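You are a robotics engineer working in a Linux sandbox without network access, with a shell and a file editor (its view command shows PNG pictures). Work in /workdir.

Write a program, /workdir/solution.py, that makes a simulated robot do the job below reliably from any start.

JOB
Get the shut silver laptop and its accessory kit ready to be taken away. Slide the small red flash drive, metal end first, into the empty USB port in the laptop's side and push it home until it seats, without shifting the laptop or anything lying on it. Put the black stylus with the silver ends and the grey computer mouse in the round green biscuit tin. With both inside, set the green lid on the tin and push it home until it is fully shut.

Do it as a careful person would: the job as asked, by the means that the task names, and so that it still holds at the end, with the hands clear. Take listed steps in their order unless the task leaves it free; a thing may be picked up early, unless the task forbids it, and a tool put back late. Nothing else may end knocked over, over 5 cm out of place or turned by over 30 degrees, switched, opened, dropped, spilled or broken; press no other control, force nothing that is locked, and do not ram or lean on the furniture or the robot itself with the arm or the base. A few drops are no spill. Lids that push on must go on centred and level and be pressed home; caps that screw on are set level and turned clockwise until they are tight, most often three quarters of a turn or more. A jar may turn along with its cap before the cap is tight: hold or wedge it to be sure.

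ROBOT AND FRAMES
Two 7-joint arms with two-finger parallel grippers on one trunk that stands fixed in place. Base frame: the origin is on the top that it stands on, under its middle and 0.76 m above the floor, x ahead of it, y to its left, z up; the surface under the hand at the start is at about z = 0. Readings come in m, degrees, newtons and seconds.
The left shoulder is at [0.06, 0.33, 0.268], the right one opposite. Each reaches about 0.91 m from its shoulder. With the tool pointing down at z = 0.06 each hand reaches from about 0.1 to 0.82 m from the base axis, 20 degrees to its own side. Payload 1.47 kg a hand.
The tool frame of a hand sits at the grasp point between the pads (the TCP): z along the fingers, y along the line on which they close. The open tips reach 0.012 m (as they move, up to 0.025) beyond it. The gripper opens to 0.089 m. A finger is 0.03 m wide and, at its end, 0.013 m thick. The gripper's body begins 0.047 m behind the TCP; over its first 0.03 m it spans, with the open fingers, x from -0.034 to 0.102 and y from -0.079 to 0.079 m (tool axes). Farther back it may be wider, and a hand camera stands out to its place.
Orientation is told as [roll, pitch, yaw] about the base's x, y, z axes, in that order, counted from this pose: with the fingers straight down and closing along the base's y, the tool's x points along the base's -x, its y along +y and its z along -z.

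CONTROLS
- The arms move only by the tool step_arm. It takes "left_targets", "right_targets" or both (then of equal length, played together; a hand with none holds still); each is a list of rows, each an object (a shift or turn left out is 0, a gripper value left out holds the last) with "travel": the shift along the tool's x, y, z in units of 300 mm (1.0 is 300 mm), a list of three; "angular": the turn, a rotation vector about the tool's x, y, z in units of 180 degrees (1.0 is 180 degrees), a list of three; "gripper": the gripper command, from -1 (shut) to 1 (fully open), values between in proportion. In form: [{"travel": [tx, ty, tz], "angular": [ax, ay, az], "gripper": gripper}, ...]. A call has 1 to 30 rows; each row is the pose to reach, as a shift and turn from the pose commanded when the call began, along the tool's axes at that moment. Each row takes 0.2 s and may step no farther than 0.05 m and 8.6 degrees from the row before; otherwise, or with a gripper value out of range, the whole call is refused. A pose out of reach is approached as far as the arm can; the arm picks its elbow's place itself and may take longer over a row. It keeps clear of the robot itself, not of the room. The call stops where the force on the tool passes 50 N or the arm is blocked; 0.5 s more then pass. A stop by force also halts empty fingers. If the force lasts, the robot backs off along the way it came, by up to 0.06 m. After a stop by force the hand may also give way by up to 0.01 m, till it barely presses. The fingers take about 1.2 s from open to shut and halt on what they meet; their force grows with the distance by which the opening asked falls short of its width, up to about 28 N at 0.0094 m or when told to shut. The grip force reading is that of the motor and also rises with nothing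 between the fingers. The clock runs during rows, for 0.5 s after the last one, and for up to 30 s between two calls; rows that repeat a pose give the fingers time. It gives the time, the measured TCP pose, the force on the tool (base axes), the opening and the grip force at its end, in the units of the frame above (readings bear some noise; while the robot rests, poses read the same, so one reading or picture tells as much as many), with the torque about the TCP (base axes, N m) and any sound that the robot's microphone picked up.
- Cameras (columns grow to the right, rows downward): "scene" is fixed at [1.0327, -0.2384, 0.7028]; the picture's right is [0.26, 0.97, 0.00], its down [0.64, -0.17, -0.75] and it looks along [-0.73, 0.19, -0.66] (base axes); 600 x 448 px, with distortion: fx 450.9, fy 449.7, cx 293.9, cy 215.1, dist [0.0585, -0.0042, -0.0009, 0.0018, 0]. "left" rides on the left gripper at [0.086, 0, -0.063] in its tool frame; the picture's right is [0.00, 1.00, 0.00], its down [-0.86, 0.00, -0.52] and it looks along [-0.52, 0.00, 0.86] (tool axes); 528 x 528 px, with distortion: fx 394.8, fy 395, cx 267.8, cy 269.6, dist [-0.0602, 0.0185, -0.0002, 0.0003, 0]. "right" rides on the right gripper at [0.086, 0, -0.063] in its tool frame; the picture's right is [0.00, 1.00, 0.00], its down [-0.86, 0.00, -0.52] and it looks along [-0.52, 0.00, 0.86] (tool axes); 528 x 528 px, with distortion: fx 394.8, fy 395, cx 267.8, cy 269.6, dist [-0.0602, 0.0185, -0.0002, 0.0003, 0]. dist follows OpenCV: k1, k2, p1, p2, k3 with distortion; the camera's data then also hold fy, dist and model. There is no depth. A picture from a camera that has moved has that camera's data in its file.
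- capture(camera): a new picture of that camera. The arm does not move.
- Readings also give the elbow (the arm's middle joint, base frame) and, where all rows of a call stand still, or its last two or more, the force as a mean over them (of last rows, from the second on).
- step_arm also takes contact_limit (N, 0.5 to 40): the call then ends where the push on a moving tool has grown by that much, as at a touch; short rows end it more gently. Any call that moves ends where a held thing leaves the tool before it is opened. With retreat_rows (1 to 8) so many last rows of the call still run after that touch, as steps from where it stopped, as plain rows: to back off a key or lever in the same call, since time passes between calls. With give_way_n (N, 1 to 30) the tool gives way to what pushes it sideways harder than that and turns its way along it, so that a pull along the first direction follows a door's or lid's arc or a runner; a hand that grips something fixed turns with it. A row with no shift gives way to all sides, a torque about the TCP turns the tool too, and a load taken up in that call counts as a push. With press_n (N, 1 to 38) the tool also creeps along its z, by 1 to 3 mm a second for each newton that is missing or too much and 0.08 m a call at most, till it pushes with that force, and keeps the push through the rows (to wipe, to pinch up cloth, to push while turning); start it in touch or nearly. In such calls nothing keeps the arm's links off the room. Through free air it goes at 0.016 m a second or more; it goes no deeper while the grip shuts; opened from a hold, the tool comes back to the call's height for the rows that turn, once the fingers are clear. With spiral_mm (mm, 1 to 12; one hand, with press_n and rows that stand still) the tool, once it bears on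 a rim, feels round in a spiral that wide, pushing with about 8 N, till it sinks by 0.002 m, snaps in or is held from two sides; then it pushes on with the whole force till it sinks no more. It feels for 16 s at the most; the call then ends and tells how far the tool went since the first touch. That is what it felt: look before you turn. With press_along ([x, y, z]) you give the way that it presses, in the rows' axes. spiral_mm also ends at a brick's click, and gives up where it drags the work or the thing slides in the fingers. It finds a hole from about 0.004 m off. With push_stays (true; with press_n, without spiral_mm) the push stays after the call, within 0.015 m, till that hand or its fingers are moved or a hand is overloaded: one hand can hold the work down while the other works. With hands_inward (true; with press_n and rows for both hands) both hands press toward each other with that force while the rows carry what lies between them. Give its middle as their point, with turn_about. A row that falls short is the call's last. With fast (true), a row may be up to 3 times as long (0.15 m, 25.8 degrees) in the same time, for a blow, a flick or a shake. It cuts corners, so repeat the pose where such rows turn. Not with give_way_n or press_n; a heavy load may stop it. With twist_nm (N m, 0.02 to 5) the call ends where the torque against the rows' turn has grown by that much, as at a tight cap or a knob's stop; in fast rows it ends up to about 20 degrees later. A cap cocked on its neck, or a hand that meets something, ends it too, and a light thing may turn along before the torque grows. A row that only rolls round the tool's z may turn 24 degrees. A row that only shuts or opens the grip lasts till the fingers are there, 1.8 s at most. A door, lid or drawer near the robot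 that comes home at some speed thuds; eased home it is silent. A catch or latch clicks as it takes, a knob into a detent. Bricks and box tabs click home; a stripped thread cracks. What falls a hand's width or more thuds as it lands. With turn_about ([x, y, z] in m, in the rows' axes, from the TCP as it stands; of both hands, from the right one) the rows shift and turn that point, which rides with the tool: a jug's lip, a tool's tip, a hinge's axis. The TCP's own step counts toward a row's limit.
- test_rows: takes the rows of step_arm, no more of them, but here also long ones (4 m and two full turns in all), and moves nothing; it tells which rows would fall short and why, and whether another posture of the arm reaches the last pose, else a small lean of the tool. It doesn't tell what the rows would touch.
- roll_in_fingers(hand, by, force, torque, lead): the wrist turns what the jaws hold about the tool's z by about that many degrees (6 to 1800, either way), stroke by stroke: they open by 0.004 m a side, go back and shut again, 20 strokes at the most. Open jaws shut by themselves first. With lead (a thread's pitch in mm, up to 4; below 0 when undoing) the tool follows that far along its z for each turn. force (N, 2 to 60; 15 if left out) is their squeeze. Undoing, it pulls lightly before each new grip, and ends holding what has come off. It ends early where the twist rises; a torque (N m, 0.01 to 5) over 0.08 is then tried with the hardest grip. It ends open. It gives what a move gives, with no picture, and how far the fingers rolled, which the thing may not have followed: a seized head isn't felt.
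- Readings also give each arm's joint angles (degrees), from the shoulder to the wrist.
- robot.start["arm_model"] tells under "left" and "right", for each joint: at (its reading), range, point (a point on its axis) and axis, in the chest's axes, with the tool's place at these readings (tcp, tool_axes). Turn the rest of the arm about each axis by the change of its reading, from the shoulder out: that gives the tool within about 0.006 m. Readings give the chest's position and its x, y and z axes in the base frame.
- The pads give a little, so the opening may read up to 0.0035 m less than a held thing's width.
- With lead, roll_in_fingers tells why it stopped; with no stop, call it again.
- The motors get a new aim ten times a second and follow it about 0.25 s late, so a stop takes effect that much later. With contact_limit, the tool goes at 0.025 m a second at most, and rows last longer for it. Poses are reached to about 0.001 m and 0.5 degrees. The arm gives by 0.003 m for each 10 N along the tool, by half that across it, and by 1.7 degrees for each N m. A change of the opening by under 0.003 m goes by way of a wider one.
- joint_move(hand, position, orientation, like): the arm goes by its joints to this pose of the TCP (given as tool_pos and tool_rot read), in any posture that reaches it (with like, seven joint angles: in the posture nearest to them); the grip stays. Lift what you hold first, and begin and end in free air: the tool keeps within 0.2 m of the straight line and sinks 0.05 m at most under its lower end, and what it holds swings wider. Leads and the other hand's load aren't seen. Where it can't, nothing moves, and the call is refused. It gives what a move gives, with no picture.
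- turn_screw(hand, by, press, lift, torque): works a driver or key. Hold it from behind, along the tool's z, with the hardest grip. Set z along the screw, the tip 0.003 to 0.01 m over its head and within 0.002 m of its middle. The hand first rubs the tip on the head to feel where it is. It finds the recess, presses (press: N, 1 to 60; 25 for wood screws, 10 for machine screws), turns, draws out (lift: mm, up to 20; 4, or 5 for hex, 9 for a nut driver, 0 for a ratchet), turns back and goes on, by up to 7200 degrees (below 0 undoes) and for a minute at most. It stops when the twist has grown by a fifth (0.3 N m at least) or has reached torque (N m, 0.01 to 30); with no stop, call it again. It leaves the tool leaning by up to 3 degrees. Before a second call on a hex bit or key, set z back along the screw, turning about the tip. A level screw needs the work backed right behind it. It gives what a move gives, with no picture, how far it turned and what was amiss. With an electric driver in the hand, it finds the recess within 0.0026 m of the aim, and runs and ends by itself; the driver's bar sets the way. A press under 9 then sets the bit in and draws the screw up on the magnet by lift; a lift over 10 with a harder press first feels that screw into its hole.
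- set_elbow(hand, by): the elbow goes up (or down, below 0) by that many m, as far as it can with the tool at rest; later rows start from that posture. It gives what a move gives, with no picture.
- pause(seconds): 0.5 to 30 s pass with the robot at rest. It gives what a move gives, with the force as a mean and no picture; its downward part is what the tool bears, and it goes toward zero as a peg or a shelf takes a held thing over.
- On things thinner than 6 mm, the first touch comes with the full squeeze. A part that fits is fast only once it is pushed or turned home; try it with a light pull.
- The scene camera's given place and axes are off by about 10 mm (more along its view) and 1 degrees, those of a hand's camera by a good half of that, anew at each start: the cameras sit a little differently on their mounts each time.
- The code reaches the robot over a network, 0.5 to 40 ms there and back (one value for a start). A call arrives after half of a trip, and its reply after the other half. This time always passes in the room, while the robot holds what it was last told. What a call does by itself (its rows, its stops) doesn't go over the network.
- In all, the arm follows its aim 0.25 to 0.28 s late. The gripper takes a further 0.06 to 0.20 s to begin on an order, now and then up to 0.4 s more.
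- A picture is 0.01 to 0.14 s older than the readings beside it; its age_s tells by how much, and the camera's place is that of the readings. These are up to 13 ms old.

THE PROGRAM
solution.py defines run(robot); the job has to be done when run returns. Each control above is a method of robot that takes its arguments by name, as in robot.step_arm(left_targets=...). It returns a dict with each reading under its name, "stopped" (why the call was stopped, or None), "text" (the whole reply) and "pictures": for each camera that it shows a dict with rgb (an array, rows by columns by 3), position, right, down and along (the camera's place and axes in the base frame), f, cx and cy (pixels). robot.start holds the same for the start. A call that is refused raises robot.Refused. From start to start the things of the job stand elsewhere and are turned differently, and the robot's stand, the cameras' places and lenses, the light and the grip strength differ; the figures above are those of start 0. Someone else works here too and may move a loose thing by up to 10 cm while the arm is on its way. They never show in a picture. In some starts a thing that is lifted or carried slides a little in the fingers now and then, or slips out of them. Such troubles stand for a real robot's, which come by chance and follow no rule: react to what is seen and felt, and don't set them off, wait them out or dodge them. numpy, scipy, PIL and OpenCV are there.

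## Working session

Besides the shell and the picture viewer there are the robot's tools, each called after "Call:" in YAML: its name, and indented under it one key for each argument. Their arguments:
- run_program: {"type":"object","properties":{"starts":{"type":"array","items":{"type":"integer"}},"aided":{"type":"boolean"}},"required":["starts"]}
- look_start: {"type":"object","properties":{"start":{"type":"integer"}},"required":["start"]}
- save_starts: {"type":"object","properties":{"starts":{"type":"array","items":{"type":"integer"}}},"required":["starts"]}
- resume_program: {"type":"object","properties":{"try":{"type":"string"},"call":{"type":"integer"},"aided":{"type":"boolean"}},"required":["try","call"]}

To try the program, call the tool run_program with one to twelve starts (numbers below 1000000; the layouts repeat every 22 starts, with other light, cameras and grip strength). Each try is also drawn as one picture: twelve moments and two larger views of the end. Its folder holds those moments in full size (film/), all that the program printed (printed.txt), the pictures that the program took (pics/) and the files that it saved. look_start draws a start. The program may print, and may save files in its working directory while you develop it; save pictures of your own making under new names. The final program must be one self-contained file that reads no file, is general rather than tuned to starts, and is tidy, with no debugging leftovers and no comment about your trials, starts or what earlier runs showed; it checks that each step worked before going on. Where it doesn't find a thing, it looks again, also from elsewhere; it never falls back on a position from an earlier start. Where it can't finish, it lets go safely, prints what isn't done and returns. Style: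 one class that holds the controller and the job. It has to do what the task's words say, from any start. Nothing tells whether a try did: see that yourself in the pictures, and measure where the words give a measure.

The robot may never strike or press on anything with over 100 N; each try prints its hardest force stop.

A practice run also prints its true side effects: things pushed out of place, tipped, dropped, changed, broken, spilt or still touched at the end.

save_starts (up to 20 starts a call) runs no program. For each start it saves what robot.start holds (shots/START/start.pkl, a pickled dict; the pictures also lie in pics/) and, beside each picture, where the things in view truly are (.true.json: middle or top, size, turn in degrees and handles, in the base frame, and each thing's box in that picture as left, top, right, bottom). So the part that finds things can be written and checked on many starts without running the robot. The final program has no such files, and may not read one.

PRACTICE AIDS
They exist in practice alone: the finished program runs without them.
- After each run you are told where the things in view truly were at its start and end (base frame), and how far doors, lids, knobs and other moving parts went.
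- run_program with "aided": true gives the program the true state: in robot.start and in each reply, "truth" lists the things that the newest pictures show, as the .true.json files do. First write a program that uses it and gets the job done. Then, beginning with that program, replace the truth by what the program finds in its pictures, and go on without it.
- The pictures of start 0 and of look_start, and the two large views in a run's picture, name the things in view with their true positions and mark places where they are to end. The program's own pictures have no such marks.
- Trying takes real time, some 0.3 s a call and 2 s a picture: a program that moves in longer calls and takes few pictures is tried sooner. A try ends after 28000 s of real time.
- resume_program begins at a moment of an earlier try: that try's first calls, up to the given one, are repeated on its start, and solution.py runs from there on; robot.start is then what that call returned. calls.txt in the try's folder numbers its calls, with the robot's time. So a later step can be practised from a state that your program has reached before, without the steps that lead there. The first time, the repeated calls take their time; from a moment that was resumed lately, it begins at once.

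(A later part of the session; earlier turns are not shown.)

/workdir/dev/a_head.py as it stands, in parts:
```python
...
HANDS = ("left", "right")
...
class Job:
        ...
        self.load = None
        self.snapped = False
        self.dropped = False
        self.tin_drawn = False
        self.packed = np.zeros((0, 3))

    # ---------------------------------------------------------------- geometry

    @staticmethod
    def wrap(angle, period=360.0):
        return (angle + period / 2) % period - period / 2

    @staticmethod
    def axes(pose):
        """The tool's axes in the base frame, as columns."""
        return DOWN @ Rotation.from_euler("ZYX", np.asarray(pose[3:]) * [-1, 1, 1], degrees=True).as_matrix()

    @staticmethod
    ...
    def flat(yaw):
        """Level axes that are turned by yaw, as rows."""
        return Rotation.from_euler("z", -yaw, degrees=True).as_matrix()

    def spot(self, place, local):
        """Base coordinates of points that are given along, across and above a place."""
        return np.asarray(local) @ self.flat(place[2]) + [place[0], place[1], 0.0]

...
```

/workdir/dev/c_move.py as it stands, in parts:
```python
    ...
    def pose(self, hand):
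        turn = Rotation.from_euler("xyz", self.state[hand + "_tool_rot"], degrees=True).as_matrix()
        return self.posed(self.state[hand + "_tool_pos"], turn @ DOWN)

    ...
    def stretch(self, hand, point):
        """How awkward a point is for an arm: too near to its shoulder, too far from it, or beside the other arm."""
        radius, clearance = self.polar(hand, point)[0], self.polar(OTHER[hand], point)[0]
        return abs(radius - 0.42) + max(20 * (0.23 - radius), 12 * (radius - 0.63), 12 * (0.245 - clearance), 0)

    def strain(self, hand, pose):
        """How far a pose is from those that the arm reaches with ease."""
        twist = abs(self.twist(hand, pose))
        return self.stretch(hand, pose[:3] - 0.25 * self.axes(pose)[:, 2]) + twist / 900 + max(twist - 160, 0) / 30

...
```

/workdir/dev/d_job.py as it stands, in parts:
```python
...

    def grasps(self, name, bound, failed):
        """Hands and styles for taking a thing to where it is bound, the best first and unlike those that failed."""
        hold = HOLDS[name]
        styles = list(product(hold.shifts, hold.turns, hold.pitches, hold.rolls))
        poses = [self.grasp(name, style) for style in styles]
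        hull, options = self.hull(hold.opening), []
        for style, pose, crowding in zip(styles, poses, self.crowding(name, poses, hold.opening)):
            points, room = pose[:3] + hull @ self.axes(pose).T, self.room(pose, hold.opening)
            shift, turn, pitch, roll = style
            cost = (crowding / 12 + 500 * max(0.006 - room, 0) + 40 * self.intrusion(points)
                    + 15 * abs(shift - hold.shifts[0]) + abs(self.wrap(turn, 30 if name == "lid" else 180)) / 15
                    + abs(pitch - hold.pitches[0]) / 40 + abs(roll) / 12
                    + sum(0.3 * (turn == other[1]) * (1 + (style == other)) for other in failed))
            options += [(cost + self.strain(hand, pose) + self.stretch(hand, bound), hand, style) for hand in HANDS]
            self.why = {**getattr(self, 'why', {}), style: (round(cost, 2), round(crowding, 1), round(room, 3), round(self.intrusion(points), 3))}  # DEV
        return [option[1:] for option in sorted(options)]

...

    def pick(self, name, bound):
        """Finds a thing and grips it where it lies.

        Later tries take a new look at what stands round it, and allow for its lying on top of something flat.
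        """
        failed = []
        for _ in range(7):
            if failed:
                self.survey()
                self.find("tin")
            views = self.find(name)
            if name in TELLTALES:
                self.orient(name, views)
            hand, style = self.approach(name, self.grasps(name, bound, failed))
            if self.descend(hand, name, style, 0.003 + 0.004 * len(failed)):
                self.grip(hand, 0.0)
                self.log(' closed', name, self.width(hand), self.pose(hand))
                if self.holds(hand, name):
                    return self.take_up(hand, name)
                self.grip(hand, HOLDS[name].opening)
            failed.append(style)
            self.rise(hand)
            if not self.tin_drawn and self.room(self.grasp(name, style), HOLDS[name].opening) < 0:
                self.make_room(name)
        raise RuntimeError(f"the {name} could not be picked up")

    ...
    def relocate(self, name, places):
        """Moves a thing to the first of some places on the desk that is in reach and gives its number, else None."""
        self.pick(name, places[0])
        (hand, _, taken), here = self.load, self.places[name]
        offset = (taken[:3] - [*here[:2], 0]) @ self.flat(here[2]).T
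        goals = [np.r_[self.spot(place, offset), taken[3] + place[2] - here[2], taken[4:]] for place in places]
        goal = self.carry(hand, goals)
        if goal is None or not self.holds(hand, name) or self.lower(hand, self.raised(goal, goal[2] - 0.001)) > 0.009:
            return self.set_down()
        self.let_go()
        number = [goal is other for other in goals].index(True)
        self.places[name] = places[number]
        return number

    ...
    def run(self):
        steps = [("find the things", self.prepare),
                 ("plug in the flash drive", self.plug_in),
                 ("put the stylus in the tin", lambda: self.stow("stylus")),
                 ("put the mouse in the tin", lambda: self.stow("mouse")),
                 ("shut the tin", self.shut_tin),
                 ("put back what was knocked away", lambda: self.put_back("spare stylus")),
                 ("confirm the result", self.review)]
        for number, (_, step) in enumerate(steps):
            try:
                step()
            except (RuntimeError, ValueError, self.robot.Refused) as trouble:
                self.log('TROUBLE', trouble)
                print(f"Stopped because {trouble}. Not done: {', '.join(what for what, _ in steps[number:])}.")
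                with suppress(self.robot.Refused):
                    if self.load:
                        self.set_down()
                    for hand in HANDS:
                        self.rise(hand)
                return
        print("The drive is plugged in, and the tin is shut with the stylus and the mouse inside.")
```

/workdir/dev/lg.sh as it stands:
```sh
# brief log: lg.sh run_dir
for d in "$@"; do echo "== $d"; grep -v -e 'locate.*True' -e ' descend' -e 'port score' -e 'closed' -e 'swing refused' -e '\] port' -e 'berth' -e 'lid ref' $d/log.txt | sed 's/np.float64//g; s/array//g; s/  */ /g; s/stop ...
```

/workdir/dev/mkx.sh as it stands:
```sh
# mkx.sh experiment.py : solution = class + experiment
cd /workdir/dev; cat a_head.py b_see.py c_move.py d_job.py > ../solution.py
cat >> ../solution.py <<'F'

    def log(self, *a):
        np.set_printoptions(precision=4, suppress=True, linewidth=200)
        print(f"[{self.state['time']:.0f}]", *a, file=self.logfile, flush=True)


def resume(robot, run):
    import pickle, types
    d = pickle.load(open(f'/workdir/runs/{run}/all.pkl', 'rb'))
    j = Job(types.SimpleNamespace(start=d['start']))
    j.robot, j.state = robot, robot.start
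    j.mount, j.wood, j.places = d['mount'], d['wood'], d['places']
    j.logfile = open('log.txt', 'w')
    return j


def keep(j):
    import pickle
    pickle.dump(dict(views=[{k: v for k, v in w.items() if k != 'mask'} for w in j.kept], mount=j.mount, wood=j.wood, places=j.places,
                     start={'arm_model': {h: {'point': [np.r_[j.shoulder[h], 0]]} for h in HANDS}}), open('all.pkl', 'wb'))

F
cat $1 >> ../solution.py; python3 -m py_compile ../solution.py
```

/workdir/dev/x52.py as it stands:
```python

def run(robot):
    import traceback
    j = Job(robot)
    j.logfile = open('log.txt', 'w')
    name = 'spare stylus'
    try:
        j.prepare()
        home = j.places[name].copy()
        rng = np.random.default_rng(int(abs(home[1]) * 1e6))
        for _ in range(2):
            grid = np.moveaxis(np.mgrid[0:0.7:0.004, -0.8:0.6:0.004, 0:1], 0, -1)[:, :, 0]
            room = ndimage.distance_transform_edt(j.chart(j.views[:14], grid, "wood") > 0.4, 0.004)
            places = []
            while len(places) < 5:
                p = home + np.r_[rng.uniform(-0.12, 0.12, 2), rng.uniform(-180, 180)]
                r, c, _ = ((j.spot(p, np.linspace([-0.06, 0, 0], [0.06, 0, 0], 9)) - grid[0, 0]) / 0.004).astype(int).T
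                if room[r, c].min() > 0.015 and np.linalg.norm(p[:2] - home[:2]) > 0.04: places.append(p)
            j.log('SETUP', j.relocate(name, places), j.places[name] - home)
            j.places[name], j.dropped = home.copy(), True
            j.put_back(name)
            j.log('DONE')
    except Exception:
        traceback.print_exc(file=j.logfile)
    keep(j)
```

Call:
run_program:
  starts: [1354,1356,1357,1349]
  aided: true

```text
start 1354: the program ran to its end; ended at 260 s after 147 calls; force stops 0; side effects: none; picture: runs/077_start1354/film.png
truly, at the start (base frame, m): stylus middle [0.319, -0.363, 0.005], turned -86.0 degrees; tin top [0.209, -0.152, 0.004], turned -172.0 degrees; computer mouse middle [0.106, -0.518, 0.019], turned -165.0 degrees; biscuit tin middle [0.209, -0.152, 0.043], turned -172.0 degrees; memory card middle [0.342, -0.515, 0.001], turned -20.0 degrees; mug middle [0.48, -0.61, 0.053], turned 115.0 degrees; stylus middle [0.262, -0.61, 0.005], turned -82.0 degrees; kitchen scale tare button middle [0.503, -0.065, 0.06], slid to -0.0 (shut 0.0, open 0.002); coaster middle [0.487, -0.626, 0.003], turned -90.0 degrees; stylus stand middle [0.575, -0.51, 0.025], turned -90.0 degrees; kitchen scale middle [0.589, -0.01, 0.053], turned -90.0 degrees; pencil middle [0.669, -0.544, 0.089], turned -9.0 degrees; notebook middle [0.59, -0.01, 0.037], turned 0.0 degrees; teaspoon middle [0.5, -0.705, 0.007], turned -6.0 degrees; laptop lid middle [0.548, -0.05, 0.014], turned to -0.0 degrees (shut 0.0, open 105.0); lid middle [0.28, 0.11, 0.017], turned -90.0 degrees
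truly, at the end (base frame, m): stylus middle [0.319, -0.363, 0.005], turned -86.0 degrees; tin top [0.209, -0.152, 0.004], turned -172.0 degrees; computer mouse middle [0.106, -0.518, 0.019], turned -165.0 degrees; biscuit tin middle [0.209, -0.152, 0.043], turned -172.0 degrees; stylus middle [0.26, -0.612, 0.005], turned -82.0 degrees; memory card middle [0.342, -0.515, 0.001], turned -20.0 degrees; folded glasses middle [0.228, 0.67, 0.021], turned -86.0 degrees; mug middle [0.48, -0.61, 0.053], turned 115.0 degrees; glasses case middle [0.28, 0.85, 0.02], turned -80.0 degrees; coaster middle [0.487, -0.626, 0.003], turned -90.0 degrees; teaspoon middle [0.5, -0.705, 0.007], turned -6.0 degrees; power bank middle [0.315, 0.57, 0.012], turned -90.0 degrees
truly, parts that move: kitchen scale tare button slides from 0 (shut) to 2 (open) mm: -0 at the start, -0 to -0 on the way, -0 at the end; laptop lid turns from 0 (shut) to 105 (open) degrees: -0 at the start, -0 to -0 on the way, -0 at the end; kitchen timer dial turns from 0 (shut) to 355 (open) degrees: 0 at the start, 0 to 0 on the way, 0 at the end

start 1356: the program ran to its end; ended at 354 s after 223 calls; force stops 0; side effects: none; picture: runs/077_start1356/film.png
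truly, at the start (base frame, m): stylus middle [0.38, -0.257, 0.005], turned 83.0 degrees; tin top [0.23, -0.03, 0.004], turned -82.0 degrees; computer mouse middle [0.142, -0.203, 0.019], turned 71.0 degrees; biscuit tin middle [0.23, -0.03, 0.043], turned -82.0 degrees; kitchen scale tare button middle [0.503, 0.235, 0.06], slid to -0.0 (shut 0.0, open 0.002); memory card middle [0.342, -0.215, 0.001], turned -20.0 degrees; mug middle [0.48, -0.31, 0.053], turned 115.0 degrees; stylus middle [0.262, -0.31, 0.005], turned -82.0 degrees; laptop lid middle [0.548, 0.25, 0.014], turned to -0.0 degrees (shut 0.0, open 105.0); kitchen scale middle [0.589, 0.29, 0.053], turned -90.0 degrees; flash drive middle [0.486, -0.02, 0.004], turned -90.0 degrees; laptop middle [0.55, 0.25, 0.007], turned -85.0 degrees; coaster middle [0.488, -0.326, 0.003], turned -90.0 degrees; notebook middle [0.59, 0.29, 0.037], turned 0.0 degrees; stylus stand middle [0.575, -0.21, 0.025], turned -90.0 degrees; notebook middle [0.59, 0.29, 0.025], turned 0.0 degrees
truly, at the end (base frame, m): stylus middle [0.38, -0.257, 0.005], turned 83.0 degrees; tin top [0.23, -0.03, 0.004], turned -82.0 degrees; computer mouse middle [0.142, -0.203, 0.019], turned 71.0 degrees; biscuit tin middle [0.23, -0.03, 0.043], turned -82.0 degrees; stylus middle [0.263, -0.308, 0.005], turned -82.0 degrees; memory card middle [0.342, -0.215, 0.001], turned -20.0 degrees; mug middle [0.48, -0.31, 0.053], turned 115.0 degrees; coaster middle [0.488, -0.326, 0.003], turned -90.0 degrees; teaspoon middle [0.5, -0.405, 0.007], turned -6.0 degrees; stylus stand middle [0.575, -0.21, 0.025], turned -90.0 degrees; flash drive middle [0.486, -0.02, 0.004], turned -90.0 degrees
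truly, parts that move: kitchen scale tare button slides from 0 (shut) to 2 (open) mm: -0 at the start, -0 to -0 on the way, -0 at the end; laptop lid turns from 0 (shut) to 105 (open) degrees: -0 at the start, -0 to -0 on the way, -0 at the end; kitchen timer dial turns from 0 (shut) to 355 (open) degrees: 0 at the start, 0 to 0 on the way, 0 at the end

start 1357: the program ran to its end; ended at 404 s after 240 calls; force stops 0; side effects: spare stylus was pushed out of place; picture: runs/077_start1357/film.png
truly, at the start (base frame, m): stylus middle [0.225, -0.29, 0.005], turned 105.0 degrees; computer mouse middle [0.07, -0.166, 0.019], turned -7.0 degrees; biscuit tin middle [0.194, 0.046, 0.043], turned 0.0 degrees; kitchen scale tare button middle [0.453, 0.085, 0.06], slid to -0.0 (shut 0.0, open 0.002); kitchen scale middle [0.539, 0.14, 0.053], turned -90.0 degrees; notebook middle [0.54, 0.14, 0.037], turned 0.0 degrees; laptop lid middle [0.498, 0.1, 0.014], turned to -0.0 degrees (shut 0.0, open 105.0); notebook middle [0.54, 0.14, 0.025], turned 0.0 degrees; laptop middle [0.5, 0.1, 0.007], turned -85.0 degrees; lid middle [0.23, 0.26, 0.017], turned -90.0 degrees; flash drive middle [0.436, -0.17, 0.004], turned -90.0 degrees; memory card middle [0.292, -0.365, 0.001], turned -20.0 degrees; memory card middle [0.575, -0.052, 0.009], turned 5.0 degrees; stylus stand middle [0.525, -0.36, 0.025], turned -90.0 degrees; mug middle [0.43, -0.46, 0.053], turned 115.0 degrees; pencil middle [0.619, -0.394, 0.089], turned -9.0 degrees
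truly, at the end (base frame, m): stylus middle [0.225, -0.29, 0.005], turned 105.0 degrees; computer mouse middle [0.07, -0.166, 0.019], turned -7.0 degrees; biscuit tin middle [0.194, 0.046, 0.043], turned 0.0 degrees; mug middle [0.43, -0.46, 0.053], turned 115.0 degrees; stylus middle [0.306, -0.469, 0.005], turned -34.0 degrees; memory card middle [0.292, -0.365, 0.001], turned -20.0 degrees; coaster middle [0.437, -0.476, 0.003], turned -90.0 degrees; folded glasses middle [0.178, 0.82, 0.021], turned -86.0 degrees; teaspoon middle [0.45, -0.555, 0.007], turned -6.0 degrees; stylus stand middle [0.525, -0.36, 0.025], turned -90.0 degrees; power bank middle [0.265, 0.72, 0.012], turned -90.0 degrees; pencil middle [0.619, -0.394, 0.089], turned -9.0 degrees; sticky notes middle [0.56, -0.52, 0.005], turned -76.0 degrees; pen middle [0.633, -0.422, 0.075], turned 49.0 degrees; pen middle [0.659, -0.426, 0.075], turned 111.0 degrees; marker pen middle [0.647, -0.383, 0.072], turned 37.0 degrees
truly, parts that move: kitchen scale tare button slides from 0 (shut) to 2 (open) mm: -0 at the start, -0 to -0 on the way, -0 at the end; laptop lid turns from 0 (shut) to 105 (open) degrees: -0 at the start, -0 to -0 on the way, -0 at the end; kitchen timer dial turns from 0 (shut) to 355 (open) degrees: 0 at the start, 0 to 0 on the way, 0 at the end

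start 1349: the program ran to its end; ended at 311 s after 198 calls; force stops 0; side effects: spare stylus was pushed out of place; picture: runs/077_start1349/film.png
truly, at the start (base frame, m): stylus middle [0.523, -0.151, 0.005], turned -39.0 degrees; tin top [0.24, 0.078, 0.004], turned 101.0 degrees; computer mouse middle [0.032, -0.205, 0.019], turned 70.0 degrees; biscuit tin middle [0.24, 0.078, 0.043], turned 101.0 degrees; flash drive middle [0.436, -0.07, 0.004], turned -90.0 degrees; pencil middle [0.619, -0.294, 0.089], turned -9.0 degrees; stylus stand middle [0.525, -0.26, 0.025], turned -90.0 degrees; marker pen middle [0.647, -0.283, 0.072], turned 37.0 degrees; mug middle [0.43, -0.36, 0.053], turned 115.0 degrees; kitchen scale tare button middle [0.453, 0.185, 0.06], slid to -0.0 (shut 0.0, open 0.002); pen middle [0.633, -0.322, 0.075], turned 49.0 degrees; pen middle [0.669, -0.278, 0.075], turned -132.0 degrees; pen middle [0.659, -0.326, 0.075], turned 111.0 degrees; memory card middle [0.575, 0.048, 0.009], turned 5.0 degrees; pen pot middle [0.65, -0.299, 0.049], turned -70.0 degrees; coaster middle [0.437, -0.376, 0.003], turned -90.0 degrees
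truly, at the end (base frame, m): stylus middle [0.523, -0.151, 0.005], turned -39.0 degrees; tin top [0.24, 0.078, 0.004], turned 101.0 degrees; computer mouse middle [0.032, -0.205, 0.019], turned 70.0 degrees; biscuit tin middle [0.24, 0.078, 0.043], turned 101.0 degrees; stylus middle [0.271, -0.473, 0.005], turned -131.0 degrees; mug middle [0.43, -0.36, 0.053], turned 115.0 degrees; coaster middle [0.437, -0.376, 0.003], turned -90.0 degrees; teaspoon middle [0.45, -0.455, 0.007], turned -6.0 degrees; memory card middle [0.292, -0.265, 0.001], turned -20.0 degrees; folded glasses middle [0.178, 0.92, 0.021], turned -86.0 degrees; power bank middle [0.265, 0.82, 0.012], turned -90.0 degrees; kitchen timer middle [0.48, -0.63, 0.017], turned -100.0 degrees; sticky notes middle [0.56, -0.42, 0.005], turned -76.0 degrees; charging cord middle [0.323, 0.684, 0.002]; stylus stand middle [0.525, -0.26, 0.025], turned -90.0 degrees; tumbler middle [0.62, -0.54, 0.046], turned -90.0 degrees
truly, parts that move: kitchen scale tare button slides from 0 (shut) to 2 (open) mm: -0 at the start, -0 to -0 on the way, -0 at the end; laptop lid turns from 0 (shut) to 105 (open) degrees: -0 at the start, -0 to -0 on the way, -0 at the end; kitchen timer dial turns from 0 (shut) to 355 (open) degrees: 0 at the start, 0 to 0 on the way, 0 at the end
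```

```bash
cd /workdir; for d in runs/077*; do echo == $d; grep -v -e 'locate.*True' -e descend -e orient -e closed -e 'as much as' $d/log.txt | sed 's/np.float64//g; s/  */ /g' | cut -c1-100; done
```

```text
== runs/077_start1349
[92] approach spare stylus right (-0.018, 180, 25, 0) ((0.6), (0.0), (0.293), 0) [ -34. -50. -7. 149
[118] SETUP 1 [ 0.0608 -0.112 -49.4642]
[136] put back spare stylus [ 0.0638 -0.1092 -49.8562]
[151] approach spare stylus right (0, 180, 12, 0) ((0.0), (0.0), (0.379), 0) [ -52. -46. 4. 148. 15.
[167] set down spare stylus True 0.0091
[167] carry back 0.2428
[189] put back spare stylus [ 0.0625 -0.1111 -49.7865]
[199] approach spare stylus right (0, 180, 12, 0) ((0.0), (0.0), (0.378), 0) [ -51. -46. 4. 148. 15.
[216] set down spare stylus True 0.0091
[216] carry back 0.2435
[234] put back spare stylus [ 0.0605 -0.11 -49.8449]
[240] approach spare stylus right (0, 180, 12, 0) ((0.0), (0.0), (0.377), 0) [ -52. -46. 4. 148. 15.
[256] set down spare stylus True 0.0092
[256] carry back 0.24230000000000002
[275] put back spare stylus [ 0.0602 -0.1104 -49.0426]
[280] approach spare stylus right (0, 180, 12, 0) ((0.0), (0.0), (0.376), 0) [ -52. -46. 4. 148. 15.
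[296] set down spare stylus True 0.0093
[296] carry back 0.2424
Traceback (most recent call last):
 File "solution.py", line 1312, in run
 j.put_back(name)
 ~~~~~~~~~~^^^^^^
 File "solution.py", line 1070, in put_back
 raise RuntimeError(f"the {name} could not be put back")
RuntimeError: the spare stylus could not be put back
== runs/077_start1354
[81] approach spare stylus right (0, 0, 12, 0) ((0.0), (0.0), (0.268), 0) [-28. -38. -18. 144. -21. 
[113] SETUP 0 [ 0.0505 -0.0862 -164.3894]
[119] put back spare stylus [ 0.0475 -0.087 195.9769]
[130] approach spare stylus right (0, 180, 12, 0) ((0.0), (0.0), (0.349), 0) [-34. -18. -20. 130. -1
[166] put back spare stylus [-0.001 0.0012 0.3523]
[166] DONE
[178] approach spare stylus right (0, 0, 12, 0) ((0.0), (0.0), (0.266), 0) [-28. -38. -18. 144. -21.
[206] SETUP 0 [-0.0993 -0.0779 83.0608]
[212] put back spare stylus [-0.1015 -0.079 83.3479]
[225] approach spare stylus right (0, 0, 12, 0) ((0.0), (0.0), (0.38), 0) [-73. -22. -8. 133. 9. 68.
[260] put back spare stylus [-0.0012 -0.0014 0.1567]
[260] DONE
== runs/077_start1356
[87] approach spare stylus right (0, 180, 25, 0) ((0.32), (0.0), (0.122), 0) [ -26. -50. 1. 150. 22.
[115] SETUP 0 [ 0.0645 -0.1095 72.2721]
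[126] put back spare stylus [ 0.0641 -0.1089 71.5154]
[144] approach spare stylus right (0, 0, 12, 0) ((0.0), (0.0), (0.216), 0) [-30. -54. 7. 154. 10. 68
[183] put back spare stylus [ 0.0005 -0. 0.0614]
[183] DONE
[198] approach spare stylus right (0, 180, 25, 0) ((0.32), (0.0), (0.122), 0) [ -26. -50. 2. 150. 22
[229] SETUP 0 [ -0.0219 0.0775 144.5997]
[239] put back spare stylus [ -0.0228 0.0729 144.6157]
[254] approach spare stylus left (-0.018, 180, 12, 0) ((0.8), (6.4), (0.006), 0) [ 61. 13. 8. 97. 8.
[267] set down spare stylus True 0.0129
[267] carry back 0.001
[287] put back spare stylus [ -0.023 0.0708 143.5622]
[308] approach spare stylus right (0, 180, 12, 0) ((0.28), (3.4), (0.007), 0) [ 15. -47. 14. 146. 3.
[354] put back spare stylus [ 0.0014 0.0016 -0.1268]
[354] DONE
== runs/077_start1357
[82] approach spare stylus right (0, 180, 12, 0) ((0.0), (0.0), (0.322), 0) [ -37. -48. -9. 147. 1. 
[119] SETUP 0 [-0.0645 -0.0473 46.8111]
[128] put back spare stylus [-0.069 -0.043 47.2642]
[140] approach spare stylus right (0, 180, 12, 0) ((0.0), (0.0), (0.394), 0) [-77. -49. 13. 147. 3. 
[182] put back spare stylus [-0.0031 -0.0013 -0.2565]
[182] DONE
[187] approach spare stylus right (0, 180, 12, 0) ((0.0), (0.0), (0.322), 0) [ -38. -49. -9. 148. 1.
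[214] SETUP 0 [ 0.0957 -0.0125 46.591 ]
[219] put back spare stylus [ 0.0932 -0.011 46.9222]
[232] approach spare stylus right (0, 0, 12, 0) ((0.0), (0.0), (0.319), 0) [-16. -54. -10. 154. -11.
[248] set down spare stylus True 0.0095
[248] carry back 0.2427
[269] put back spare stylus [ 0.0948 -0.0093 47.1138]
[282] approach spare stylus right (0, 0, 12, 0) ((0.0), (0.0), (0.318), 0) [-13. -54. -11. 154. -13.
[298] set down spare stylus True 0.0092
[298] carry back 0.24259999999999998
[319] put back spare stylus [ 0.0944 -0.0089 47.4111]
[328] approach spare stylus right (0, 0, 12, 0) ((0.0), (0.0), (0.32), 0) [-14. -53. -11. 154. -12. 
[344] set down spare stylus True 0.0094
[344] carry back 0.2434
[365] put back spare stylus [ 0.0936 -0.0105 47.2489]
[374] approach spare stylus right (0, 0, 12, 0) ((0.0), (0.0), (0.319), 0) [-16. -54. -10. 154. -11.
[390] set down spare stylus True 0.0098
[390] carry back 0.2428
Traceback (most recent call last):
 File "solution.py", line 1312, in run
 j.put_back(name)
 ~~~~~~~~~~^^^^^^
 File "solution.py", line 1070, in put_back
 raise RuntimeError(f"the {name} could not be put back")
RuntimeError: the spare stylus could not be put back
```

```bash
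cd /workdir/dev; python3 - <<'E'
def sub(f,old,new):
    s=open(f).read(); assert s.count(old)==1,(f,old,s.count(old)); open(f,'w').write(s.replace(old,new))
sub('a_head.py','''    @staticmethod
    def outside(''','''    def carried(self, pose, start, end):
        """What becomes of a hand's pose when it takes a thing from one place to another."""
        offset = (pose[:3] - [*start[:2], 0]) @ self.flat(start[2]).T
        return np.r_[self.spot(end, offset), pose[3] + end[2] - start[2], pose[4:]]

    @staticmethod
    def outside(''')
sub('d_job.py','''    def grasps(self, name, bound, failed):
''','''    def grasps(self, name, bound, aligned, failed):
''')
sub('d_job.py','''            options += [(cost + self.strain(hand, pose) + self.stretch(hand, bound), hand, style) for hand in HANDS]
''','''            for hand in HANDS:
                ending = self.carried(pose, self.places[name], bound)
                later = self.strain(hand, ending) if aligned else self.stretch(hand, bound)
                options.append((cost + self.strain(hand, pose) + later, hand, style))
''')
sub('d_job.py','''            for hand in HANDS:
                ending = self.carried(pose, self.places[name], bound)
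''','''            ending = self.carried(pose, self.places[name], bound)
            for hand in HANDS:
''')
sub('d_job.py','''    def pick(self, name, bound):
        """Finds a thing and grips it where it lies.
''','''    def pick(self, name, bound, aligned=False):
        """Finds a thing and grips it so that it can be taken to where it is bound, and aligned with that if asked.
''')
sub('d_job.py','self.grasps(name, bound, failed))','self.grasps(name, bound, aligned, failed))')
sub('d_job.py','''        self.pick(name, places[0])
        (hand, _, taken), here = self.load, self.places[name]
        offset = (taken[:3] - [*here[:2], 0]) @ self.flat(here[2]).T
        goals = [np.r_[self.spot(place, offset), taken[3] + place[2] - here[2], taken[4:]] for place in places]
''','''        self.pick(name, places[0], aligned=True)
        hand, _, taken = self.load
        goals = [self.carried(taken, self.places[name], place) for place in places]
''')
E
sh mkx.sh x52.py
```

```text
(no output)
```

Call:
run_program:
  starts: [1357,1349,1351]
  aided: true

```text
start 1357: the program ran to its end; ended at 246 s after 145 calls; force stops 0; side effects: none; picture: runs/078_start1357/film.png
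truly, at the start (base frame, m): stylus middle [0.225, -0.29, 0.005], turned 105.0 degrees; computer mouse middle [0.07, -0.166, 0.019], turned -7.0 degrees; biscuit tin middle [0.194, 0.046, 0.043], turned 0.0 degrees; kitchen scale tare button middle [0.453, 0.085, 0.06], slid to -0.0 (shut 0.0, open 0.002); kitchen scale middle [0.539, 0.14, 0.053], turned -90.0 degrees; notebook middle [0.54, 0.14, 0.037], turned 0.0 degrees; laptop lid middle [0.498, 0.1, 0.014], turned to -0.0 degrees (shut 0.0, open 105.0); notebook middle [0.54, 0.14, 0.025], turned 0.0 degrees; laptop middle [0.5, 0.1, 0.007], turned -85.0 degrees; lid middle [0.23, 0.26, 0.017], turned -90.0 degrees; flash drive middle [0.436, -0.17, 0.004], turned -90.0 degrees; memory card middle [0.292, -0.365, 0.001], turned -20.0 degrees; memory card middle [0.575, -0.052, 0.009], turned 5.0 degrees; stylus stand middle [0.525, -0.36, 0.025], turned -90.0 degrees; mug middle [0.43, -0.46, 0.053], turned 115.0 degrees; pencil middle [0.619, -0.394, 0.089], turned -9.0 degrees
truly, at the end (base frame, m): stylus middle [0.225, -0.29, 0.005], turned 105.0 degrees; computer mouse middle [0.07, -0.166, 0.019], turned -7.0 degrees; biscuit tin middle [0.194, 0.046, 0.043], turned 0.0 degrees; stylus middle [0.211, -0.461, 0.005], turned -82.0 degrees; folded glasses middle [0.178, 0.82, 0.021], turned -86.0 degrees; memory card middle [0.292, -0.365, 0.001], turned -20.0 degrees; mug middle [0.43, -0.46, 0.053], turned 115.0 degrees; power bank middle [0.265, 0.72, 0.012], turned -90.0 degrees; coaster middle [0.437, -0.476, 0.003], turned -90.0 degrees; teaspoon middle [0.45, -0.555, 0.007], turned -6.0 degrees; charging cord middle [0.323, 0.584, 0.002]
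truly, parts that move: kitchen scale tare button slides from 0 (shut) to 2 (open) mm: -0 at the start, -0 to -0 on the way, -0 at the end; laptop lid turns from 0 (shut) to 105 (open) degrees: -0 at the start, -0 to -0 on the way, -0 at the end; kitchen timer dial turns from 0 (shut) to 355 (open) degrees: 0 at the start, 0 to 0 on the way, 0 at the end

start 1349: the program ran to its end; ended at 323 s after 191 calls; force stops 0; side effects: none; picture: runs/078_start1349/film.png
truly, at the start (base frame, m): stylus middle [0.523, -0.151, 0.005], turned -39.0 degrees; tin top [0.24, 0.078, 0.004], turned 101.0 degrees; computer mouse middle [0.032, -0.205, 0.019], turned 70.0 degrees; biscuit tin middle [0.24, 0.078, 0.043], turned 101.0 degrees; flash drive middle [0.436, -0.07, 0.004], turned -90.0 degrees; pencil middle [0.619, -0.294, 0.089], turned -9.0 degrees; stylus stand middle [0.525, -0.26, 0.025], turned -90.0 degrees; marker pen middle [0.647, -0.283, 0.072], turned 37.0 degrees; mug middle [0.43, -0.36, 0.053], turned 115.0 degrees; kitchen scale tare button middle [0.453, 0.185, 0.06], slid to -0.0 (shut 0.0, open 0.002); pen middle [0.633, -0.322, 0.075], turned 49.0 degrees; pen middle [0.669, -0.278, 0.075], turned -132.0 degrees; pen middle [0.659, -0.326, 0.075], turned 111.0 degrees; memory card middle [0.575, 0.048, 0.009], turned 5.0 degrees; pen pot middle [0.65, -0.299, 0.049], turned -70.0 degrees; coaster middle [0.437, -0.376, 0.003], turned -90.0 degrees
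truly, at the end (base frame, m): stylus middle [0.523, -0.151, 0.005], turned -39.0 degrees; tin top [0.24, 0.078, 0.004], turned 101.0 degrees; computer mouse middle [0.032, -0.205, 0.019], turned 70.0 degrees; biscuit tin middle [0.24, 0.078, 0.043], turned 101.0 degrees; stylus middle [0.212, -0.359, 0.005], turned -82.0 degrees; memory card middle [0.292, -0.265, 0.001], turned -20.0 degrees; mug middle [0.43, -0.36, 0.053], turned 115.0 degrees; folded glasses middle [0.178, 0.92, 0.021], turned -86.0 degrees; coaster middle [0.437, -0.376, 0.003], turned -90.0 degrees; power bank middle [0.265, 0.82, 0.012], turned -90.0 degrees; teaspoon middle [0.45, -0.455, 0.007], turned -6.0 degrees; charging cord middle [0.323, 0.684, 0.002]; stylus stand middle [0.525, -0.26, 0.025], turned -90.0 degrees; pencil middle [0.619, -0.294, 0.089], turned -9.0 degrees; flash drive middle [0.436, -0.07, 0.004], turned -90.0 degrees; sticky notes middle [0.56, -0.42, 0.005], turned -76.0 degrees
truly, parts that move: kitchen scale tare button slides from 0 (shut) to 2 (open) mm: -0 at the start, -0 to -0 on the way, -0 at the end; laptop lid turns from 0 (shut) to 105 (open) degrees: -0 at the start, -0 to -0 on the way, -0 at the end; kitchen timer dial turns from 0 (shut) to 355 (open) degrees: 0 at the start, 0 to 0 on the way, 0 at the end

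start 1351: the program ran to its end; ended at 265 s after 145 calls; force stops 0; side effects: none; picture: runs/078_start1351/film.png
truly, at the start (base frame, m): stylus middle [0.576, -0.193, 0.005], turned -48.0 degrees; tin top [0.204, 0.061, 0.004], turned -113.0 degrees; computer mouse middle [0.073, -0.194, 0.019], turned 179.0 degrees; biscuit tin middle [0.204, 0.061, 0.043], turned -113.0 degrees; kitchen scale tare button middle [0.453, 0.135, 0.06], slid to -0.0 (shut 0.0, open 0.002); kitchen scale middle [0.539, 0.19, 0.053], turned -90.0 degrees; notebook middle [0.54, 0.19, 0.037], turned 0.0 degrees; laptop lid middle [0.498, 0.15, 0.014], turned to -0.0 degrees (shut 0.0, open 105.0); notebook middle [0.54, 0.19, 0.025], turned 0.0 degrees; laptop middle [0.5, 0.15, 0.007], turned -85.0 degrees; flash drive middle [0.436, -0.12, 0.004], turned -90.0 degrees; lid middle [0.23, 0.31, 0.017], turned -90.0 degrees; memory card middle [0.292, -0.315, 0.001], turned -20.0 degrees; memory card middle [0.575, -0.002, 0.009], turned 5.0 degrees; mug middle [0.43, -0.41, 0.053], turned 115.0 degrees; stylus stand middle [0.525, -0.31, 0.025], turned -90.0 degrees
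truly, at the end (base frame, m): stylus middle [0.576, -0.193, 0.005], turned -48.0 degrees; tin top [0.204, 0.061, 0.004], turned -113.0 degrees; computer mouse middle [0.073, -0.194, 0.019], turned 179.0 degrees; biscuit tin middle [0.204, 0.061, 0.043], turned -113.0 degrees; stylus middle [0.211, -0.407, 0.005], turned -82.0 degrees; memory card middle [0.292, -0.315, 0.001], turned -20.0 degrees; mug middle [0.43, -0.41, 0.053], turned 115.0 degrees; folded glasses middle [0.178, 0.87, 0.021], turned -86.0 degrees; coaster middle [0.438, -0.426, 0.003], turned -90.0 degrees; power bank middle [0.265, 0.77, 0.012], turned -90.0 degrees; teaspoon middle [0.45, -0.505, 0.007], turned -6.0 degrees; stylus stand middle [0.525, -0.31, 0.025], turned -90.0 degrees; charging cord middle [0.323, 0.634, 0.002]; pencil middle [0.619, -0.344, 0.089], turned -9.0 degrees; flash drive middle [0.436, -0.12, 0.004], turned -90.0 degrees; sticky notes middle [0.56, -0.47, 0.005], turned -76.0 degrees
truly, parts that move: kitchen scale tare button slides from 0 (shut) to 2 (open) mm: -0 at the start, -0 to -0 on the way, -0 at the end; laptop lid turns from 0 (shut) to 105 (open) degrees: -0 at the start, -0 to -0 on the way, -0 at the end; kitchen timer dial turns from 0 (shut) to 355 (open) degrees: 0 at the start, 0 to 0 on the way, 0 at the end
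```

```bash
cd /workdir; for d in runs/078*; do echo == $d; grep -v -e 'locate.*True' -e descend -e orient -e closed -e 'as much as' $d/log.txt | sed 's/np.float64//g; s/  */ /g' | cut -c1-70; done; cat dev/x49.py
```

```text
== runs/078_start1349
[89] approach spare stylus right (0, 0, 38, -7) ((1.6), (0.3), (0.182)
[119] SETUP 0 [ 0.0575 -0.0996 -163.8977]
[137] put back spare stylus [ 0.0566 -0.0995 193.9724]
[149] approach spare stylus right (0, 0, 38, 0) ((0.65), (0.0), (0.396
[164] swing refused right [ 0.2063 -0.3417 0.27 -262.0446 38.2 0.1 ]
[202] put back spare stylus [-0.0006 0.0016 0.354 ]
[202] DONE
[222] approach spare stylus right (0, 180, 38, 0) ((0.65), (0.0), (0.2
[248] SETUP 0 [-0.0459 -0.0516 14.6408]
[266] put back spare stylus [-0.0465 -0.05 14.6611]
[278] approach spare stylus right (-0.018, 180, 38, 0) ((1.07), (0.0),
[290] draw clear [ 0.0129 -0.0098]
[323] put back spare stylus [ 0.0006 -0.0008 -0.2042]
[323] DONE
== runs/078_start1351
[83] approach spare stylus right (0, 180, 25, 0) ((0.32), (0.0), (0.30
[110] SETUP 0 [ 0.1059 -0.097 -69.2743]
[119] put back spare stylus [ 0.1058 -0.0962 -68.557 ]
[130] approach spare stylus right (0, 180, 25, 0) ((0.32), (0.0), (0.4
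[168] put back spare stylus [0.0002 0.0004 0.2921]
[168] DONE
[179] approach spare stylus right (0, 180, 25, 0) ((0.32), (0.0), (0.3
[207] SETUP 1 [ 0.0197 -0.0967 -77.359 ]
[215] put back spare stylus [ 0.0183 -0.097 -76.8444]
[227] approach spare stylus right (0, 180, 25, 0) ((0.32), (0.0), (0.4
[265] put back spare stylus [-0.0014 0.0018 -0.1881]
[265] DONE
== runs/078_start1357
[79] approach spare stylus right (0, 180, 12, 0) ((0.0), (0.0), (0.322
[109] SETUP 0 [ 0.0902 -0.1121 -119.2623]
[115] put back spare stylus [ 0.0925 -0.1128 241.0875]
[129] approach spare stylus right (0, 180, 12, 0) ((0.01), (0.1), (0.4
[162] put back spare stylus [-0.0013 0.002 0.2945]
[162] DONE
[170] approach spare stylus right (0, 0, -15, 0) ((0.68), (0.0), (0.37
[196] SETUP 0 [-0.0259 -0.1019 15.4998]
[203] put back spare stylus [-0.028 -0.1042 15.7033]
[212] approach spare stylus right (0, 0, -15, 0) ((0.68), (0.0), (0.46
[246] put back spare stylus [-0.0007 -0.0026 0.1097]
[246] DONE

def truth(robot, cams=('right', 'scene')):
    for cam in cams:
        for t in robot.capture(camera=cam)['truth']:
            if t['name'] == 'computer mouse':
                return t


def run(robot):
    import traceback
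    j = Job(robot)
    j.logfile = open('log.txt', 'w')
    h = 'right'
    try:
        j.prepare()
        t = next(t for t in robot.start['truth'] if t['name'] == 'computer mouse')
        j.park('left')
        for roll, z in ((50, 0.07), (60, 0.075), (70, 0.08), (40, 0.065), (55, 0.085), (65, 0.09), (45, 0.08), (75, 0.085)):
            j.places['mouse'] = np.r_[t['centre'][:2], t['yaw'] - 90]
            turn = 0 if abs(j.twist(h, np.r_[t['centre'][:2], 0, t['yaw'] - 90])) < 90 else 180
            pose = j.grasp('mouse', (0.0, turn, 0, 0))
            j.poise(h, pose, 0.084)
            j.move(h, j.raised(pose, 0.08))
            j.lower(h, pose)
            j.grip(h, 0.0)
            j.move(h, j.raised(pose, 0.11))
            j.move(h, np.array([0.36, -0.17, 0.11, 180, 0, 0]))
            p = np.array([0.36, -0.17, 0.11, 180, 0, roll])
            if (j.axes(p)[1, 2] < 0): p[5] = -roll
            j.move(h, p)
            j.move(h, j.raised(p, z), contact_limit=3.0)
            j.grip(h, OPEN)
            j.move(h, np.r_[j.pose(h)[:3] - 0.07 * j.axes(p)[:, 2], j.pose(h)[3:]])
            j.move(h, np.array([0.36, -0.2, 0.27, 180, 0, 0]))
            t = truth(robot)
            j.log('roll', roll, t)
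            if 60 < t['tilt'] < 120:
                break
        j.places['mouse'] = np.r_[t['centre'][:2], 0.0] + [0.04, 0.03, 0]
        j.log('NOW STOW')
        keep(j)
        j.stow('mouse')
        j.log('DONE')
    except Exception:
        traceback.print_exc(file=j.logfile)
    keep(j)
```

```bash
cd /workdir; ls dev | head -100; cat dev/x49.py; ls runs | tail -12; cat dev/mkx.sh dev/final.sh
```

```text
a_head.py
b_see.py
base.py
c_move.py
cal1.py
cal2.py
cal3.py
col.py
col2.py
col3.py
core.py
d_job.py
e1.py
e10.py
e11.py
e12.py
e13.py
e14.py
e15.py
e16.py
e17.py
e18.py
e19.py
e2.py
e20.py
e21.py
e22.py
e23.py
e24.py
e25.py
e26.py
e27.py
e28.py
e3.py
e30.py
e31.py
e32.py
e33.py
e34.py
e35.py
e36.py
e37.py
e38.py
e39.py
e4.py
e40.py
e41.py
e42.py
e43.py
e44.py
e45.py
e46.py
e47.py
e5.py
e6.py
e7.py
e8.py
e9.py
final.sh
final_053.py
final_056.py
final_060.py
lg.sh
lg2.sh
lg3.sh
lowmouse.pkl
m.png
m2.png
margins.pkl
mk.sh
mkx.sh
mont.py
off.py
old
port1.py
s_1135.png
s_1138.png
s_1139.png
s_1142.png
s_1148.png
s_1155.png
s_1167.png
s_1173.png
s_1310.png
scenes0.png
scenes1.png
scenes2.png
scenes3.png
sheet.py
t1.py
t2.py
t3.py
t4.py
t5.py
t6.py
t7.py
t8.py
truth.py
vw.py
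x1.py

def truth(robot, cams=('right', 'scene')):
    for cam in cams:
        for t in robot.capture(camera=cam)['truth']:
            if t['name'] == 'computer mouse':
                return t


def run(robot):
    import traceback
    j = Job(robot)
    j.logfile = open('log.txt', 'w')
    h = 'right'
    try:
        j.prepare()
        t = next(t for t in robot.start['truth'] if t['name'] == 'computer mouse')
        j.park('left')
        for roll, z in ((50, 0.07), (60, 0.075), (70, 0.08), (40, 0.065), (55, 0.085), (65, 0.09), (45, 0.08), (75, 0.085)):
            j.places['mouse'] = np.r_[t['centre'][:2], t['yaw'] - 90]
            turn = 0 if abs(j.twist(h, np.r_[t['centre'][:2], 0, t['yaw'] - 90])) < 90 else 180
            pose = j.grasp('mouse', (0.0, turn, 0, 0))
            j.poise(h, pose, 0.084)
            j.move(h, j.raised(pose, 0.08))
            j.lower(h, pose)
            j.grip(h, 0.0)
            j.move(h, j.raised(pose, 0.11))
            j.move(h, np.array([0.36, -0.17, 0.11, 180, 0, 0]))
            p = np.array([0.36, -0.17, 0.11, 180, 0, roll])
            if (j.axes(p)[1, 2] < 0): p[5] = -roll
            j.move(h, p)
            j.move(h, j.raised(p, z), contact_limit=3.0)
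            j.grip(h, OPEN)
            j.move(h, np.r_[j.pose(h)[:3] - 0.07 * j.axes(p)[:, 2], j.pose(h)[3:]])
            j.move(h, np.array([0.36, -0.2, 0.27, 180, 0, 0]))
            t = truth(robot)
            j.log('roll', roll, t)
            if 60 < t['tilt'] < 120:
                break
        j.places['mouse'] = np.r_[t['centre'][:2], 0.0] + [0.04, 0.03, 0]
        j.log('NOW STOW')
        keep(j)
        j.stow('mouse')
        j.log('DONE')
    except Exception:
        traceback.print_exc(file=j.logfile)
    keep(j)
074_start1320
074_start1321
074_start1332
075_start1332
076_start1138
077_start1349
077_start1354
077_start1356
077_start1357
078_start1349
078_start1351
078_start1357
# mkx.sh experiment.py : solution = class + experiment
cd /workdir/dev; cat a_head.py b_see.py c_move.py d_job.py > ../solution.py
cat >> ../solution.py <<'F'

    def log(self, *a):
        np.set_printoptions(precision=4, suppress=True, linewidth=200)
        print(f"[{self.state['time']:.0f}]", *a, file=self.logfile, flush=True)


def resume(robot, run):
    import pickle, types
    d = pickle.load(open(f'/workdir/runs/{run}/all.pkl', 'rb'))
    j = Job(types.SimpleNamespace(start=d['start']))
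    j.robot, j.state = robot, robot.start
    j.mount, j.wood, j.places = d['mount'], d['wood'], d['places']
    j.logfile = open('log.txt', 'w')
    return j


def keep(j):
    import pickle
    pickle.dump(dict(views=[{k: v for k, v in w.items() if k != 'mask'} for w in j.kept], mount=j.mount, wood=j.wood, places=j.places,
                     start={'arm_model': {h: {'point': [np.r_[j.shoulder[h], 0]]} for h in HANDS}}), open('all.pkl', 'wb'))

F
cat $1 >> ../solution.py; python3 -m py_compile ../solution.py
# builds the program without the development lines
cd /workdir/dev
cat a_head.py b_see.py c_move.py d_job.py | grep -v -e '^ *self\.log(' -e '# DEV$' > ../solution.py
printf '\n\ndef run(robot):\n    Job(robot).run()\n' >> ../solution.py
python3 -m py_compile ../solution.py && ! grep -n -e 'log' -e DEV -e 'notes' -e 'why' ../solution.py
```

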